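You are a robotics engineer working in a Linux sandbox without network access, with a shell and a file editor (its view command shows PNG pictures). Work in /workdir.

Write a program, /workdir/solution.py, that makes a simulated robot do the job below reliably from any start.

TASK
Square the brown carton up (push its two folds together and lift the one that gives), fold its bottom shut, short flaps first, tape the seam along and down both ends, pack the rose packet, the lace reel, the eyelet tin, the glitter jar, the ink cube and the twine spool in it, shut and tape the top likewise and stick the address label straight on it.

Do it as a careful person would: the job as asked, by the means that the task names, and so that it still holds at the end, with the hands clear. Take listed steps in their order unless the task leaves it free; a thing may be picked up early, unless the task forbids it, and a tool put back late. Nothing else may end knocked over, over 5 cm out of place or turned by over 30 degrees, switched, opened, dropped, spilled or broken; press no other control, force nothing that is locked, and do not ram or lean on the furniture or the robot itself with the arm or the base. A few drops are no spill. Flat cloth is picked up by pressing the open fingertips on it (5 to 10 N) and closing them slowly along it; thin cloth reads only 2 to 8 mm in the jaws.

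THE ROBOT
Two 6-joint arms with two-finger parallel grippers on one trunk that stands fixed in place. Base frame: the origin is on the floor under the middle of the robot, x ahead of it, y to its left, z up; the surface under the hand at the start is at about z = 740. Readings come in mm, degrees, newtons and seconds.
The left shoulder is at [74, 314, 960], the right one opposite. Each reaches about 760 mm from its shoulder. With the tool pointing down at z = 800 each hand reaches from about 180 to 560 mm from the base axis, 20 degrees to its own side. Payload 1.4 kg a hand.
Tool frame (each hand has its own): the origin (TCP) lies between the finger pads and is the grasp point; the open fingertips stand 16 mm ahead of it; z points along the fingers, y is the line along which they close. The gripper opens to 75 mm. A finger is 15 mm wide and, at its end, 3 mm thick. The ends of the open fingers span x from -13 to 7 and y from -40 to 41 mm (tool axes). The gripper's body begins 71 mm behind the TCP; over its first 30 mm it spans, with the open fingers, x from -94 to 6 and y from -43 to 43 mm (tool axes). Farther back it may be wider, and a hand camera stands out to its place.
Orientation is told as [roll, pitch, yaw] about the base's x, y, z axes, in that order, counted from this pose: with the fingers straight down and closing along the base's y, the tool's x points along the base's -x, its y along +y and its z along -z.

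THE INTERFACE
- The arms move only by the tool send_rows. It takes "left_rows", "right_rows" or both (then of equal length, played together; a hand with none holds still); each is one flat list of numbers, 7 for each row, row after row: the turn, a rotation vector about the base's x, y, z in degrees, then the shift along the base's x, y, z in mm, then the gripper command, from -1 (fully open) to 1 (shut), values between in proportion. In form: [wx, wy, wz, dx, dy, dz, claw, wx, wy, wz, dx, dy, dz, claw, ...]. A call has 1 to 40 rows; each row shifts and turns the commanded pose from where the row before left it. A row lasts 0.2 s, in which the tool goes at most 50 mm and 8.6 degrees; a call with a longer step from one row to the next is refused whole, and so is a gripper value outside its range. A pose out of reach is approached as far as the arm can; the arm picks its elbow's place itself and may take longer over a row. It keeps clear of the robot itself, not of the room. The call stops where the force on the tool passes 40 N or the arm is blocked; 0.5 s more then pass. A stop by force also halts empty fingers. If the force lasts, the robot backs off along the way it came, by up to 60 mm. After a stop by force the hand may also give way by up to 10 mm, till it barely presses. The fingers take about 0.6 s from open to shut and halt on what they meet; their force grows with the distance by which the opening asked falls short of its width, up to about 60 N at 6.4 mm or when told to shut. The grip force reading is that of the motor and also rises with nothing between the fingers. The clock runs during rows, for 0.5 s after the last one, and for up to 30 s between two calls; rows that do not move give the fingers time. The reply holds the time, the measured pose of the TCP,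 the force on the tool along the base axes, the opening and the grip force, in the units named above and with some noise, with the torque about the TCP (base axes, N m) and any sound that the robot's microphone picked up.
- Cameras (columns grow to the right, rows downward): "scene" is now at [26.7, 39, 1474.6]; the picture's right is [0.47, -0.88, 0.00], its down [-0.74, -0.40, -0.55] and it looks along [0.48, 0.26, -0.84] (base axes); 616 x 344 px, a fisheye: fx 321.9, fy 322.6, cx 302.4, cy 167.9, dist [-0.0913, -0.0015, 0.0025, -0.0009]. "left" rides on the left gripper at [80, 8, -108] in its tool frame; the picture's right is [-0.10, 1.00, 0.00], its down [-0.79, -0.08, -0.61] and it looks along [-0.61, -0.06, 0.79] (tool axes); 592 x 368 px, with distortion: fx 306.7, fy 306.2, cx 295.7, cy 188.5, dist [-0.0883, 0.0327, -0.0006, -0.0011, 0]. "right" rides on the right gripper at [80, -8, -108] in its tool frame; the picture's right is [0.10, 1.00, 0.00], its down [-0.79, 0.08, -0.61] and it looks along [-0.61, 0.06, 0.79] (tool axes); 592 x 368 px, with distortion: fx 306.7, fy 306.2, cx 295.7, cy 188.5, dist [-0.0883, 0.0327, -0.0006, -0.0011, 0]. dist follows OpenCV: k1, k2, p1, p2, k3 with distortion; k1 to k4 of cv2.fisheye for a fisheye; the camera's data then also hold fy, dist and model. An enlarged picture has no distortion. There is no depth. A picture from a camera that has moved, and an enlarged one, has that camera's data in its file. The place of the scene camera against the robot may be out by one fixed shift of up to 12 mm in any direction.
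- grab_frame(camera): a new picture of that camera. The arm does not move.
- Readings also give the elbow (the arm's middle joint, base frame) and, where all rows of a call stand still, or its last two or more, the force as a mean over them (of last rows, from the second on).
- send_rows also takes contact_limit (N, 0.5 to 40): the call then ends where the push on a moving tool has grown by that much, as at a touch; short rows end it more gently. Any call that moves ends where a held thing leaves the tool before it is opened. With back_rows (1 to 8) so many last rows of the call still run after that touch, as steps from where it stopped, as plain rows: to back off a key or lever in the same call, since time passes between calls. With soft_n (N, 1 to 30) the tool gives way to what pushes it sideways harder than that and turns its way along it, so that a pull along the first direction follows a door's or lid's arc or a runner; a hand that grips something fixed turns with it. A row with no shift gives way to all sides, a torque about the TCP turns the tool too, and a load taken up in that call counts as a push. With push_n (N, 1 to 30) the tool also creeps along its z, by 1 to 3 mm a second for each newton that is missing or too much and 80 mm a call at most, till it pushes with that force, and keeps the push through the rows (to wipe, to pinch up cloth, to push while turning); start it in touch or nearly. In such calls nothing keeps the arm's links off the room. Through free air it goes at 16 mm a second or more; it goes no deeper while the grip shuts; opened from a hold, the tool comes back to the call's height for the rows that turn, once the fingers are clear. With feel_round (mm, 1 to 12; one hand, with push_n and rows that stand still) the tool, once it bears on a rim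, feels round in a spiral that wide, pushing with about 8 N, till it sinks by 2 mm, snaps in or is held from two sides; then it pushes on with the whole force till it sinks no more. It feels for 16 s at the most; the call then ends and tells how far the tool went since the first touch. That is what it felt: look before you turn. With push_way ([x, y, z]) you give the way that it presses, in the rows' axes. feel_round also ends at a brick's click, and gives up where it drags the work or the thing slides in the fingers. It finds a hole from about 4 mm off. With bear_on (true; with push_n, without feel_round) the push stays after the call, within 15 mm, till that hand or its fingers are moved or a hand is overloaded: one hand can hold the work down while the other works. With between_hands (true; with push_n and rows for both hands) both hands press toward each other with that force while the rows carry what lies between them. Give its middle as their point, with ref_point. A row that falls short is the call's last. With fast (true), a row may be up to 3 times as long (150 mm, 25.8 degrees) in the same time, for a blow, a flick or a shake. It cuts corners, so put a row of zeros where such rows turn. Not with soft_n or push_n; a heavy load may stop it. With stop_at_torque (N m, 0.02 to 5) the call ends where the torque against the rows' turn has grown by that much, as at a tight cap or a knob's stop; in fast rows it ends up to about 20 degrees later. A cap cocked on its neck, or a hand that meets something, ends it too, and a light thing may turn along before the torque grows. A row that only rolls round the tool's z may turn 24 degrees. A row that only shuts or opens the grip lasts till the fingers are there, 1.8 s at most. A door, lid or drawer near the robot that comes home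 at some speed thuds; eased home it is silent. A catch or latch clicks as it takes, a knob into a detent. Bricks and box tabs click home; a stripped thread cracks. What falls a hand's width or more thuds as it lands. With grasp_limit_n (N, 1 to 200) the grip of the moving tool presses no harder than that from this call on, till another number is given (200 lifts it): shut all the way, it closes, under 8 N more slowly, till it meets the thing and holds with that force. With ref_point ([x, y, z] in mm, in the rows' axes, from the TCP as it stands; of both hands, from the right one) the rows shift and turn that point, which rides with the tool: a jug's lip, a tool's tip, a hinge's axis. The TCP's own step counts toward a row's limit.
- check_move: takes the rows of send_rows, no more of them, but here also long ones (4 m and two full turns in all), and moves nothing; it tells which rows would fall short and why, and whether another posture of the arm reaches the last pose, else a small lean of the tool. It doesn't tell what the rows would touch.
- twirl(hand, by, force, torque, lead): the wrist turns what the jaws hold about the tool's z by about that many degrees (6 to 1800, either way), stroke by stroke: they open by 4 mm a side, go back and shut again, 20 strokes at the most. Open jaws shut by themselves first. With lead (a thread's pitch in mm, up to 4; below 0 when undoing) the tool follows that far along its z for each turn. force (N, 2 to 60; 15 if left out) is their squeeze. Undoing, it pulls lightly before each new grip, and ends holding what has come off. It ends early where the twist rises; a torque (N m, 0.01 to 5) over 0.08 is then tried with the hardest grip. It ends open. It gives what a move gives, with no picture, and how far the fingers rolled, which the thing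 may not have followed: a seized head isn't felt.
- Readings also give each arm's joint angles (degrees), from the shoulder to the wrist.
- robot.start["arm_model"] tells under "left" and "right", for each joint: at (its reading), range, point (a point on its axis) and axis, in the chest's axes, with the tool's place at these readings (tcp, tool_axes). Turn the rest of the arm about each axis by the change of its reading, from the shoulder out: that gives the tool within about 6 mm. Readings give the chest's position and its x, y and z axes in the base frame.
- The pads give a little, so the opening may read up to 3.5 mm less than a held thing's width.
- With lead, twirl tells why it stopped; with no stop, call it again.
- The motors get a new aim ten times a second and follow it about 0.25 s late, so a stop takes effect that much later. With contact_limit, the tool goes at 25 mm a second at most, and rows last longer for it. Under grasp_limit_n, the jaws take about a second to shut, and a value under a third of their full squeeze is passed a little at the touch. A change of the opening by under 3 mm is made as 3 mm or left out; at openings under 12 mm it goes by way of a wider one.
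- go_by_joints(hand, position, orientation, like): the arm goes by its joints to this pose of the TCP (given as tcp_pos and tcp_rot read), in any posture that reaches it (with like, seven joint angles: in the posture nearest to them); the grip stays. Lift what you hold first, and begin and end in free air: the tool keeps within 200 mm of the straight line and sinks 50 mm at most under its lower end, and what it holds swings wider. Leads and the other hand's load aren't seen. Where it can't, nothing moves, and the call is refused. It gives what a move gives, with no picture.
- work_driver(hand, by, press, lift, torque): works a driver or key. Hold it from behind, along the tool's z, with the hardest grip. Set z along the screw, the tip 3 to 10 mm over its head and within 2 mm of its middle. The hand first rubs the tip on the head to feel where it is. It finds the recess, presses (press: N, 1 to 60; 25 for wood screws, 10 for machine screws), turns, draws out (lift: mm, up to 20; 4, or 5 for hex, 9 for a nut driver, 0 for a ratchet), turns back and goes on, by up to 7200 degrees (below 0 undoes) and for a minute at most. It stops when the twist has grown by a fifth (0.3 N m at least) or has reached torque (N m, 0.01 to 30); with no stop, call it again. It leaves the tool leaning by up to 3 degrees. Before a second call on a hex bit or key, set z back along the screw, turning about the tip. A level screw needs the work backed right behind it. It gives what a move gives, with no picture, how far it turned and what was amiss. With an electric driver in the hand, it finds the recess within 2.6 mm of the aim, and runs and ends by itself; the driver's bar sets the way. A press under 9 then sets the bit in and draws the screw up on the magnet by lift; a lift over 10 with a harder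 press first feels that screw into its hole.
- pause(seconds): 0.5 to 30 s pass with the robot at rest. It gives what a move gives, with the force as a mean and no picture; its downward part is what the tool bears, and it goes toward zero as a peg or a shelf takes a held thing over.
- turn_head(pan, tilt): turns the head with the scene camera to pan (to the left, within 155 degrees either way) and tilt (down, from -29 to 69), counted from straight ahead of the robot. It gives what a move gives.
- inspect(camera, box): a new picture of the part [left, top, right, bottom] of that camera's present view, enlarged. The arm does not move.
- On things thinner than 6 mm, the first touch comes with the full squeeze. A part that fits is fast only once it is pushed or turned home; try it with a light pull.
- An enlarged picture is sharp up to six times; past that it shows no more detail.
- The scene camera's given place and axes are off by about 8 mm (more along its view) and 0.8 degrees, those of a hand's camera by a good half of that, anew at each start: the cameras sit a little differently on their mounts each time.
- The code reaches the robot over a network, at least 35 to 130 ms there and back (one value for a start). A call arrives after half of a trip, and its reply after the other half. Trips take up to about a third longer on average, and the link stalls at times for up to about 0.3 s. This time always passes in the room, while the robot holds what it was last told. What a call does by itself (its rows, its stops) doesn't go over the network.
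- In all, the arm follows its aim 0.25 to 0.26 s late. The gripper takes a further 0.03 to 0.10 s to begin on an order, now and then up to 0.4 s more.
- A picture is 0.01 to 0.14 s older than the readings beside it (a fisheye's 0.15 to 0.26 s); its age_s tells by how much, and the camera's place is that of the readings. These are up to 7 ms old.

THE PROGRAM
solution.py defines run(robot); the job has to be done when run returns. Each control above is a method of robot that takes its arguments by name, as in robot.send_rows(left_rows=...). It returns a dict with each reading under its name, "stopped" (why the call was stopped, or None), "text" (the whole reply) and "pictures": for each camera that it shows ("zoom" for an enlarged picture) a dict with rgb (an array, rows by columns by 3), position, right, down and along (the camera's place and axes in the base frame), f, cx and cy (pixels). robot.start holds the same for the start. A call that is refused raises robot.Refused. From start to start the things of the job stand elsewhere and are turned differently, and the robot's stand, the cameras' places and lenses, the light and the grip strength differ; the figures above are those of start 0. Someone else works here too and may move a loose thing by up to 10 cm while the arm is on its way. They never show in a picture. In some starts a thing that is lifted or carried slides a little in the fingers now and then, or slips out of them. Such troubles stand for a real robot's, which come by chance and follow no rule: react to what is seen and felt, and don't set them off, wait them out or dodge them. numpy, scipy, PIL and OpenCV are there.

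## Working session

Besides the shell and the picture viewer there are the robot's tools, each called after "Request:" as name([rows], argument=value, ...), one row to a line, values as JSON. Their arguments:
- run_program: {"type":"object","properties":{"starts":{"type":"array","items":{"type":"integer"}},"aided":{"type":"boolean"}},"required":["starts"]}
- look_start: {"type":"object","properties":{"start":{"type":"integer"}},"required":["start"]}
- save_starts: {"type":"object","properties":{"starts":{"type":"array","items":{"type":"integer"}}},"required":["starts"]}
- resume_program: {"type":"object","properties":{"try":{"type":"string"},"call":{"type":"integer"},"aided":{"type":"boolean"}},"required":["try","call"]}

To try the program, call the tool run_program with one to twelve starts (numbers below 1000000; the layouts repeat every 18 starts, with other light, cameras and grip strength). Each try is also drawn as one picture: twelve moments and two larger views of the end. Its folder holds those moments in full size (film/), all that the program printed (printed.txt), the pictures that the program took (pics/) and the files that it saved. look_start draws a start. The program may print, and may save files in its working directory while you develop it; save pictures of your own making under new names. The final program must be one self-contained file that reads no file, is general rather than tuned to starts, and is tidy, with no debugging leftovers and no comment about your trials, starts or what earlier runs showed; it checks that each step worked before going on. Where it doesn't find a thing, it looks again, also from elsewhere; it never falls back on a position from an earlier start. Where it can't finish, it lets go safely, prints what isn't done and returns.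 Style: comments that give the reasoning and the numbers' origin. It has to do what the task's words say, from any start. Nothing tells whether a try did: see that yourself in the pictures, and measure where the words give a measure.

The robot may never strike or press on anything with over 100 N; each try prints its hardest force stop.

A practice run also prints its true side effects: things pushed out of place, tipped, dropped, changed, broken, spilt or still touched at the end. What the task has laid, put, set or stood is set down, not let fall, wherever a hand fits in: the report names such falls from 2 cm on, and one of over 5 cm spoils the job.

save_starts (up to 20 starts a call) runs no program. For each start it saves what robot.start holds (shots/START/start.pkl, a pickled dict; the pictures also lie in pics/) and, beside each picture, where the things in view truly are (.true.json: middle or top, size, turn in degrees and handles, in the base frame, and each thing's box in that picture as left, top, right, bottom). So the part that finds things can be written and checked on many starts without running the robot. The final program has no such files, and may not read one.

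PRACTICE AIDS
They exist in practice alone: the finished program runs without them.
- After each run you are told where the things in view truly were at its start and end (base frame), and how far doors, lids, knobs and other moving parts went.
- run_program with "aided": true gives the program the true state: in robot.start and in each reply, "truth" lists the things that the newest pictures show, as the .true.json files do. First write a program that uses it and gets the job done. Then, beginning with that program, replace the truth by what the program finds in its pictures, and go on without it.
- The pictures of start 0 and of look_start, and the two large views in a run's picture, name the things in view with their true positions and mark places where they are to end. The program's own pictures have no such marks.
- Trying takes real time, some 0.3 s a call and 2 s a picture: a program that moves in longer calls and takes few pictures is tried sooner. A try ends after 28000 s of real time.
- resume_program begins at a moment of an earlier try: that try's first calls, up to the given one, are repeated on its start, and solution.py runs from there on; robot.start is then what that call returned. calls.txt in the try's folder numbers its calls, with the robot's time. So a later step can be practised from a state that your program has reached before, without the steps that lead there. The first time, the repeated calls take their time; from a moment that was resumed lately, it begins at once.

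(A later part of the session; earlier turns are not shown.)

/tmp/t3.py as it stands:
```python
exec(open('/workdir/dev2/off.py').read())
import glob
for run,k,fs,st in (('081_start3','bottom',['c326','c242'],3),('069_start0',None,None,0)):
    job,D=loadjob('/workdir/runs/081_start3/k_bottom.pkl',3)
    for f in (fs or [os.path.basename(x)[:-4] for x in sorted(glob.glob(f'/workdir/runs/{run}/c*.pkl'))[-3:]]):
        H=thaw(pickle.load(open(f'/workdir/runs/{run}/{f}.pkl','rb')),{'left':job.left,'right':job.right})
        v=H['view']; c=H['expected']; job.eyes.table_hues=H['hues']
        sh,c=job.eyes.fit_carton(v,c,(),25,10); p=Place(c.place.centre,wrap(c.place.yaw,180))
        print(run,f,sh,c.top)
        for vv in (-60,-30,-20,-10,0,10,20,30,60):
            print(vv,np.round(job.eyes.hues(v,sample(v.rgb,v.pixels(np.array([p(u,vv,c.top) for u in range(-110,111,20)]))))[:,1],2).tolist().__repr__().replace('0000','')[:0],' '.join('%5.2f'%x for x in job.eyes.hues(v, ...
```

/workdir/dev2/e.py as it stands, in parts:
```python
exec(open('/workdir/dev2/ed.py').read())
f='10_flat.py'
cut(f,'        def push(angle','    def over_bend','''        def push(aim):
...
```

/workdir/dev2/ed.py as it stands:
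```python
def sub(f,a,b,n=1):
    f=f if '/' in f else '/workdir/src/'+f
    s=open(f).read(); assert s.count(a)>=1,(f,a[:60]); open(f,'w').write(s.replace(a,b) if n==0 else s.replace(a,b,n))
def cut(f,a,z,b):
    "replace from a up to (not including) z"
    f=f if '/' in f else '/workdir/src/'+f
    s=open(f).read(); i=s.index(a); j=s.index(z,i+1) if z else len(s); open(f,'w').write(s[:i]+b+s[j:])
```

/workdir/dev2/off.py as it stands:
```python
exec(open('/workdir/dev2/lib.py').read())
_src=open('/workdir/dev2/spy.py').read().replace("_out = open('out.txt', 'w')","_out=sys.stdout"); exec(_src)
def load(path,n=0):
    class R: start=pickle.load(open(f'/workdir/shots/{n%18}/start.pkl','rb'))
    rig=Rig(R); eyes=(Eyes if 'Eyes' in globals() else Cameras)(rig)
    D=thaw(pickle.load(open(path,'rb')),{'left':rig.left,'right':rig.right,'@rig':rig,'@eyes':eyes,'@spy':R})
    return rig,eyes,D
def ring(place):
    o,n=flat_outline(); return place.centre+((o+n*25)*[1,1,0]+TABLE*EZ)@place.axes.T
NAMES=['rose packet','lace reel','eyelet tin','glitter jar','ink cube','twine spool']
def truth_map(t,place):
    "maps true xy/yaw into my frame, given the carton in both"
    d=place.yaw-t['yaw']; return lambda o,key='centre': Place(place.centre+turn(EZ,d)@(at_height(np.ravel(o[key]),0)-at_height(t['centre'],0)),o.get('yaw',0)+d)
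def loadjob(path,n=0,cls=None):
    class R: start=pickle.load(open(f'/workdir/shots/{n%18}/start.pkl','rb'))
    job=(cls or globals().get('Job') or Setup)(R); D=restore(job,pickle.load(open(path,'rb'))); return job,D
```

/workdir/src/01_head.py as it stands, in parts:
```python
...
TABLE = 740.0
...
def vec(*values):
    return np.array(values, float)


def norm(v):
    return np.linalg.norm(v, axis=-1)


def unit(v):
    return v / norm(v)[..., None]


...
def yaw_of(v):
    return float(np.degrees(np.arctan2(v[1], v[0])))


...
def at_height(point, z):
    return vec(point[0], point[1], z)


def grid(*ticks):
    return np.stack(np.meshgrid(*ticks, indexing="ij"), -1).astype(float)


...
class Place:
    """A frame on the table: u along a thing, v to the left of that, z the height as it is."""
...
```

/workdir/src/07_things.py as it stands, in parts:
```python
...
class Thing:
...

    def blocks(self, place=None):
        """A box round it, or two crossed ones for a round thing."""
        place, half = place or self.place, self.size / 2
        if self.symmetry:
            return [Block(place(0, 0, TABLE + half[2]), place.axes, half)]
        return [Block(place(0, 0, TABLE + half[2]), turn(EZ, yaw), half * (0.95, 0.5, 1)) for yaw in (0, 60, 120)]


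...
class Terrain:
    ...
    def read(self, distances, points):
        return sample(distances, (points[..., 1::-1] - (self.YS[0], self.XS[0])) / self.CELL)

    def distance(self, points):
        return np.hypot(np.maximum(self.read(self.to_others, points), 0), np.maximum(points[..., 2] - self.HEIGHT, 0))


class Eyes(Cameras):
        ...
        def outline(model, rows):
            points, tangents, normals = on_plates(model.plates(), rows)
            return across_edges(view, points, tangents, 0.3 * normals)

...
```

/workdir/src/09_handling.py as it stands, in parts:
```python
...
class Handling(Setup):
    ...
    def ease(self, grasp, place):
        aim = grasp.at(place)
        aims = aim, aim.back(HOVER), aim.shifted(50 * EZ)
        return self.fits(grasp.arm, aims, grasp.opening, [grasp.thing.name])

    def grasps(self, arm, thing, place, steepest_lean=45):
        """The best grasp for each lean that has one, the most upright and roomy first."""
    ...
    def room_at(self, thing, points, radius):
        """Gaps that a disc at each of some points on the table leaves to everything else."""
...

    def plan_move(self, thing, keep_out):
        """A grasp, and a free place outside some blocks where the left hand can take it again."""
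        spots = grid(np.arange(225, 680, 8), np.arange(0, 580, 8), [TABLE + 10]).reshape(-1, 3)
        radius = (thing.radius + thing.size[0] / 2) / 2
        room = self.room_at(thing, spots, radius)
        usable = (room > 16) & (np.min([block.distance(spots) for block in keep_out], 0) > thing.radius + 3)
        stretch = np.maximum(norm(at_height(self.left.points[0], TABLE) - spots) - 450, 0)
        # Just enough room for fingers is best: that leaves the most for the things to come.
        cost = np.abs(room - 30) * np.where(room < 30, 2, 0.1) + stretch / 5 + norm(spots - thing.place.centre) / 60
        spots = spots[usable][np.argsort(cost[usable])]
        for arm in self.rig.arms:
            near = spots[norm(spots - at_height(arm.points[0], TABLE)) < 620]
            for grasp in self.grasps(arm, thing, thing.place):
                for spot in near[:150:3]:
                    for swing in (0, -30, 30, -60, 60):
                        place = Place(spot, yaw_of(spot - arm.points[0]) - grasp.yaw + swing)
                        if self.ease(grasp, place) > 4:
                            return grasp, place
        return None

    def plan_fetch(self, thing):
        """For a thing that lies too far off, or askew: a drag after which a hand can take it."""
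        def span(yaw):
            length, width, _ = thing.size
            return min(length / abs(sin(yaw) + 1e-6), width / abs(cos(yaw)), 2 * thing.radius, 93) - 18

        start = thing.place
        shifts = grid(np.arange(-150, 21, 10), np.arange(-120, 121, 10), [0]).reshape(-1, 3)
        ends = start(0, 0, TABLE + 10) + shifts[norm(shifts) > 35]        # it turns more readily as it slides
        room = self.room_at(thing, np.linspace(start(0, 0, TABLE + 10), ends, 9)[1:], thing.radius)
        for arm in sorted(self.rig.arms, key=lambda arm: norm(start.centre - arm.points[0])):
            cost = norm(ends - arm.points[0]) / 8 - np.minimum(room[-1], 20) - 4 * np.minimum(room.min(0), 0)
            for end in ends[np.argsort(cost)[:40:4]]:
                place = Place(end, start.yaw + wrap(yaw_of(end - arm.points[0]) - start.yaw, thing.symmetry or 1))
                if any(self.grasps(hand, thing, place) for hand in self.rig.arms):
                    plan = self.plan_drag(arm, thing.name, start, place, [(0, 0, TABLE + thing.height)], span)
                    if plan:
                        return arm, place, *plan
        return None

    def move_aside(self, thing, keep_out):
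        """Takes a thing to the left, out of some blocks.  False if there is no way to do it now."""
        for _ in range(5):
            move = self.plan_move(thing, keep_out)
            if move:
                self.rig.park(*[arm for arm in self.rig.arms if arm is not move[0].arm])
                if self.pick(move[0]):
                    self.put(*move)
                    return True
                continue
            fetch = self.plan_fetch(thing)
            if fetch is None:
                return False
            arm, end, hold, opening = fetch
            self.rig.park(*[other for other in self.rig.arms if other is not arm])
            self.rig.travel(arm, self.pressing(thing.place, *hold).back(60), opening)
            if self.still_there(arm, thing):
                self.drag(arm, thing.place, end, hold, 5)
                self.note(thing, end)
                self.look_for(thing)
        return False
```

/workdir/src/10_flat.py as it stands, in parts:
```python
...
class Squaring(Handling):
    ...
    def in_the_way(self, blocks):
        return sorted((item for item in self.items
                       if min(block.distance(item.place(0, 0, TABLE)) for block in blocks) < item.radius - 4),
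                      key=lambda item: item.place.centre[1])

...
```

View /tmp/a.png

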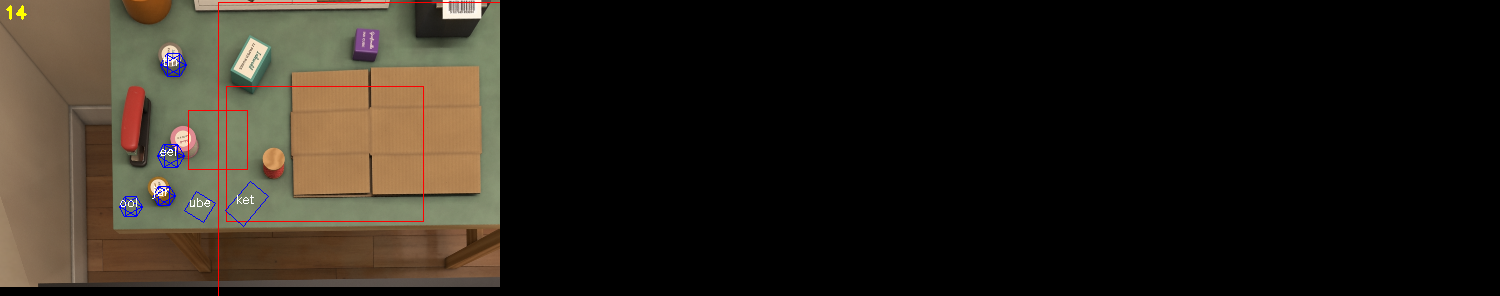

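```bash
cd /workdir/dev2; python3 - <<'E'
exec(open('/workdir/dev2/ed.py').read())
cut('09_handling.py','    def plan_move(self','    def plan_fetch','''    def plan_move(self, thing, keep_out):
        """A grasp, and a free place outside some blocks where the left hand can take it again."""
        def rooms(points, radius):
            return self.room_at(thing, points, radius), np.min([block.distance(points) for block in keep_out], 0) - radius

        spots = grid(np.arange(225, 680, 8), np.arange(0, 580, 8), [TABLE + 10]).reshape(-1, 3)
        room, outside = rooms(spots, thing.size[1] / 2)
        stretch = np.maximum(norm(at_height(self.left.points[0], TABLE) - spots) - 450, 0)
        # Just enough room for fingers is best: that leaves the most for the things to come.
        spare = room - 30 - (thing.radius - thing.size[1] / 2) / 2
        cost = np.maximum(-2 * spare, 0.1 * spare) + stretch / 5 + norm(spots - thing.place.centre) / 60
        usable = (room > 14) & (outside > 3)
        spots = spots[usable][np.argsort(cost[usable])]
        for arm in self.rig.arms:
            near = spots[norm(spots - at_height(arm.points[0], TABLE)) < 620]
            for grasp in self.grasps(arm, thing, thing.place):
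                for spot, swing in itertools.product(near[:360:3], (0, -30, 30, -60, 60)):
                    place = Place(spot, yaw_of(spot - arm.points[0]) - grasp.yaw + swing)
                    if (np.min(rooms(thing.outline(place), 0), 1) > (10, 3)).all() and self.ease(grasp, place) > 4:
                        return grasp, place
        return None

''')
sub('07_things.py','''    def blocks(self, place=None):
        """A box round it''','''    def outline(self, place):
        """Points round its foot."""
        square = vec(*[point for point in itertools.product((-1, 0, 1), (-1, 0, 1), [0]) if any(point)])
        return place(0, 0, TABLE + 10) + (square if self.symmetry else unit(square)) * self.size / 2 @ place.axes.T

    def blocks(self, place=None):
        """A box round it''')
sub('09_handling.py','''            fetch = self.plan_fetch(thing)
''','''            fetch = None if self.grasps(self.left, thing, thing.place, 25) else self.plan_fetch(thing)
''')
E
python3 p1.py 0 1 4 8 11 14 17
```

```text
0 [402.  30.] -10.0 ool:l30 ket:l0 ket:l0 ket:l0 2s ket[0] eel[0] tin[0] ube[25] jar[25] ool[0]
1 [418. -10.] -45.0 tin:l0 DRAGr20(44,12) 3s ket[25] eel[0] tin[0] ube[10] jar[0] ool[30]
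4 [402. -30.] -45.0 DRAGr40(51,72) ket:r30 eel:l0 ube:l0 DRAGr20(65,6) 3s ket[0] eel[0] tin[-10] ube[0] jar[0] ool[0]
8 [405. -30.] -45.0 ube:r25 ool:l25 ket:l0 eel:l0 jar:l0 DRAGr20(162,16) 4s ket[-5] eel[0] tin[0] ube[0] jar[0] ool[0]
11 [414. 100.] 20.0 ube:l45 DRAGl48(81,70) ket:l40 jar:l0 eel:l0 DRAGr20(47,12) 3s ket[5] eel[0] tin[0] ube[0] jar[0] ool[20]
14 [462. -30.] -45.0 ube:r40 ool:l0 DRAGl48(155,3) ket:l5 eel:l0 ket:l10 DRAGr20(136,1) ket:l10 4s ket[10] eel[0] tin[35] ube[0] jar[0] ool[0]
17 [402.  40.] 0.0 ket:l0 ool:l15 tin:l-5 jar:l0 DRAGr20(168,11) 3s ket[0] eel[0] tin[-10] ube[0] jar[0] ool[0]
```

View /tmp/a.png

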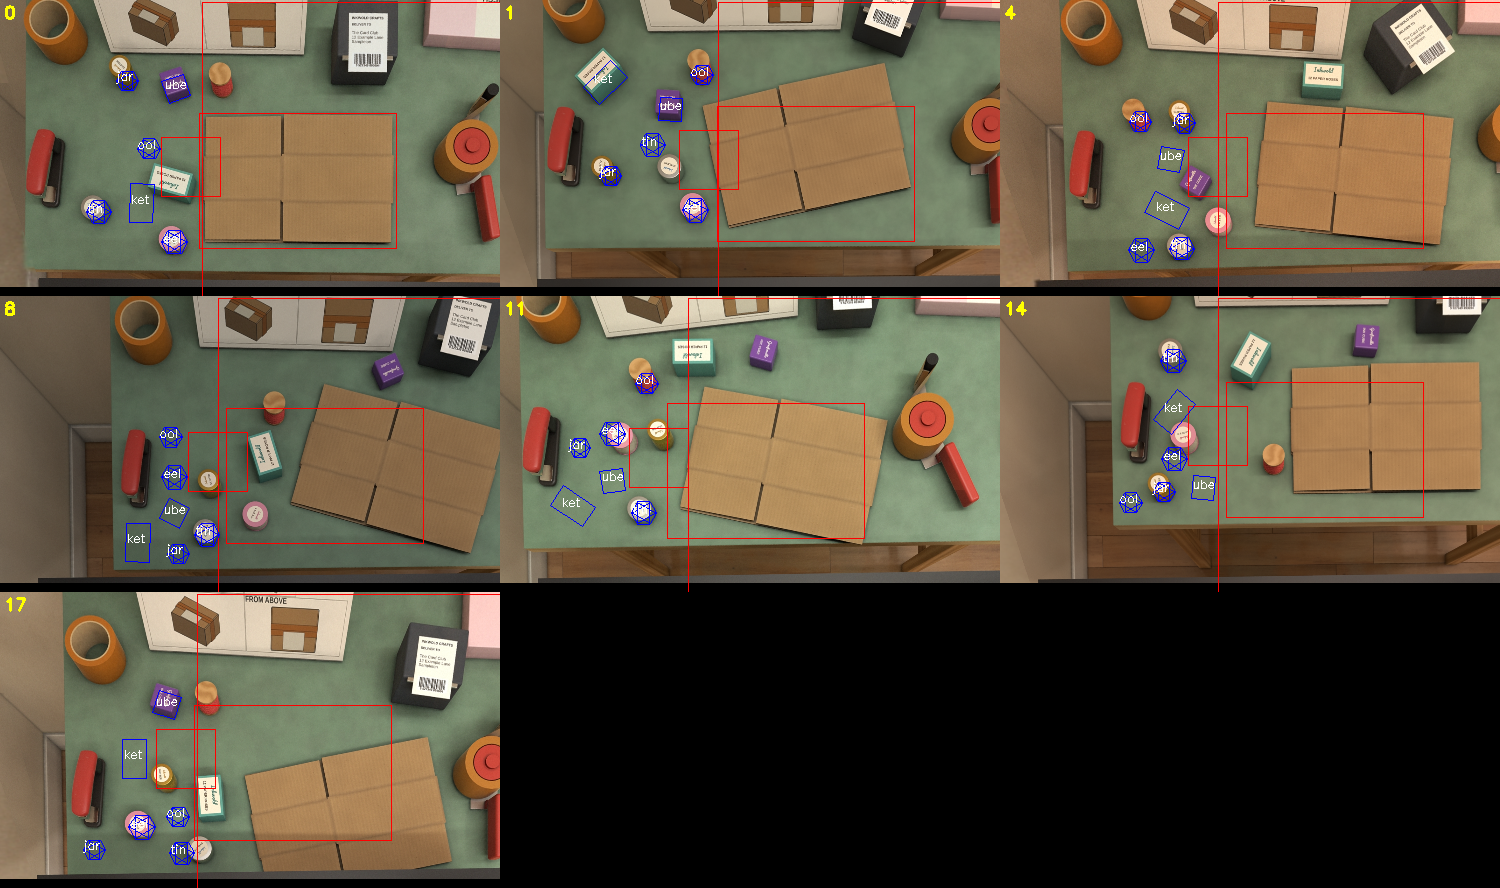

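```bash
cd /workdir/dev2; python3 - <<'E'
exec(open('/workdir/dev2/ed.py').read())
sub('10_flat.py','''        return sorted((item for item in self.items
                       if min(block.distance(item.place(0, 0, TABLE)) for block in blocks) < item.radius - 4),
''','''        return sorted((item for item in self.items
                       if min(block.distance(item.outline(item.place)).min() for block in blocks) < -4),
''')
E
python3 p1.py 0 14 17; cat sim.py; head -c 1500 t3.py
```

```text
0 [402.  30.] -10.0 ool:l30 ket:l0 2s ket[0] eel[0] tin[0] ube[25] jar[25] ool[0]
14 [462. -30.] -45.0 ube:r40 ool:l0 DRAGl48(155,3) ket:l5 eel:l0 DRAGr20(136,1) 3s ket[10] eel[0] tin[35] ube[0] jar[0] ool[0]
17 [402.  40.] 0.0 ket:l0 ool:l15 tin:l-5 jar:l0 DRAGr20(168,11) 3s ket[0] eel[0] tin[-10] ube[0] jar[0] ool[0]
"planar frictionless model of the push"
exec(open('/workdir/dev2/off.py').read())
from scipy.optimize import minimize
job,D=loadjob(f'/workdir/runs/075_start1/k_room.pkl',1); P=job.carton.place; arm=job.right
def wrenchC(aim):
    q=arm.solve(aim.tip,aim.axes)[0]; tip,_,pts,piv=arm.chain(q); J=np.c_[np.cross(piv,tip-pts)@P.u,np.cross(piv,tip-pts)@EZ,piv@P.v]   # mm,mm,rad
    return J.T@(J*np.radians(GIVE)[:,None])/1000
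WAIT=[4]; R=2.0
def simulate(stages,err=(0,0,0),Ty=95,k=800,mu=0,verbose=True):
    th,ph,st=np.radians(4.8),np.radians(4),np.radians(1); d=np.zeros(3); prev=job.under_fold(P,16,22,52); out=[]
    for s in stages:
        nxt=job.under_fold(P,*s)
        for a in np.linspace(0,1,9)[1:]:
            aim=prev.toward(nxt,a); C=wrenchC(aim)+np.diag([1e-3,.2,1e-7]); K=np.linalg.inv(C); L=np.linalg.cholesky(C)
            w=vec(aim.force@P.u,aim.force[2],1000*aim.torque@P.v); lam=np.arctan2(-aim.axes[:,2]@P.u,-aim.axes[2,2])
            p0=vec((aim.tip-P(-120,0,0))@P.u,aim.tip[2]-TABLE-3.5,lam)+vec(err[0],err[1],np.radians(err[2])); cmd=p0+C@w
            th0=th
            def geo(x):
                th,ph=x[0]/100,x[1]/100; h=cmd+L@x[2:]; e=lambda a:vec(np.cos(a),np.sin(a))
                B=240*e(ph); Cc=B+170*e(ph+th); z=vec(-np.sin(h[2]),-np.cos(h[2])); y=vec(-np.cos(h[2]),np.sin(h[2]))
                lo=h[:2]-37.5*y; up=h[:2]+39*y; dep=(lo-Cc)@z; pen=[]
                pen.append(R-(Cc-lo)@y if dep>0 else R-np.linalg.norm(Cc-lo))
                pen.append(R-(lo-B)@vec(np.sin(ph+th),-np.cos(ph+th)) if dep>0 else 0); pen.append(dep+3.5-87); pen.append(3.5-(up-Cc)@vec(-np.sin(ph),np.cos(ph))); pen.append(-240*ph)
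                return th,ph,h,Cc,dep,np.maximum(pen,0)
            def E(x):
                th,ph,h,Cc,dep,pen=geo(x); dl=th-st; ce=.5*k*dl**2+Ty*np.sqrt((th-th0)**2+1e-5)
                return ce+1.1*Cc[1]/2+.5*x[2:]@x[2:]+.5*30*pen@pen
            x=minimize(E,np.r_[th*100,ph*100,d],method='BFGS',options=dict(gtol=1e-3)).x; d=x[2:]; th,ph,h,Cc,dep,pen=geo(x); st=st+(max(.5*th,st)-st)*(.03 if len(out)!=WAIT[0] else .4)
        prev=nxt; out.append((round(np.degrees(th)),round(np.degrees(ph)),dep))
        if verbose: print(s,'th %.1f ph %.1f depth %.0f lag'%(np.degrees(th),np.degrees(ph),dep),(h-p0)*(-1,1,57.3),'contacts',30*pen)
    return out
if __name__=='__main__':
    head=[(22,45,55),(30,60,55),(32,84,54,4),(32,84,54,9)]
    simulate(head+[(35,50,42,5),(37,29,30,6),(40,14,20,6),(50,14,20,5),(62,14,20,4)])
    new=head+[(30,68,45,2),(30,46,35,2),(30,29,25,4),(30,14,14,12),(38,14,14,11),(48,14,14,8),(60,13,14,6),(75,12,14,4),(90,11,14,3)]
    print(); simulate(new)
    for err in ((5,0,0),(-5,0,0),(0,4,0),(0,-4,0),(0,0,3),(0,0,-3),(-5,4,3),(5,-4,-3)): print(err,simulate(new,err,verbose=False)[3:])
def run(robot):
    spy=Spy(robot); job=Setup(spy); t0=time.time()
    try:
        job.calibrate(); log('calibrated',spy.n,spy.clock,len(job.views)); job.survey(); log('surveyed',spy.n,spy.clock)
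    except Exception: log(traceback.format_exc())
    pickle.dump(freeze(dict(job=vars(job),rig=vars(job.rig),eyes=vars(job.eyes),arms=[vars(a) for a in job.rig.arms],truth=spy.truth)),open('D.pkl','wb')); log('calls',spy.n,spy.clock,time.time()-t0)
```

```bash
cd /workdir; wc -l src/*.py; ls dev2
```

```text
   131 src/01_head.py
   206 src/02_arm.py
   235 src/03_rig.py
    84 src/04_view.py
    83 src/05_carton.py
   268 src/06_eyes.py
   234 src/07_things.py
    99 src/08_setup.py
   223 src/09_handling.py
   282 src/10_flat.py
   181 src/11_fold.py
   228 src/12_tape.py
   179 src/13_pack.py
    72 src/14_label.py
    47 src/15_job.py
  2552 total
10_flat_before_ledge.py.txt
10_flat_ledge.py.txt
S
c1.py
c2.py
c3.py
c4.py
c5.py
c6.py
c7.py
c8.py
e.py
ed.py
lay.py
lg
lib.py
mk.py
mk.sh
off.py
p1.py
s1.py
s2.py
sim.py
spy.py
stage.py
sv.py
t1.py
t2.py
t3.py
v.py
w1.py
w2.py
w3.py
w4.py
```

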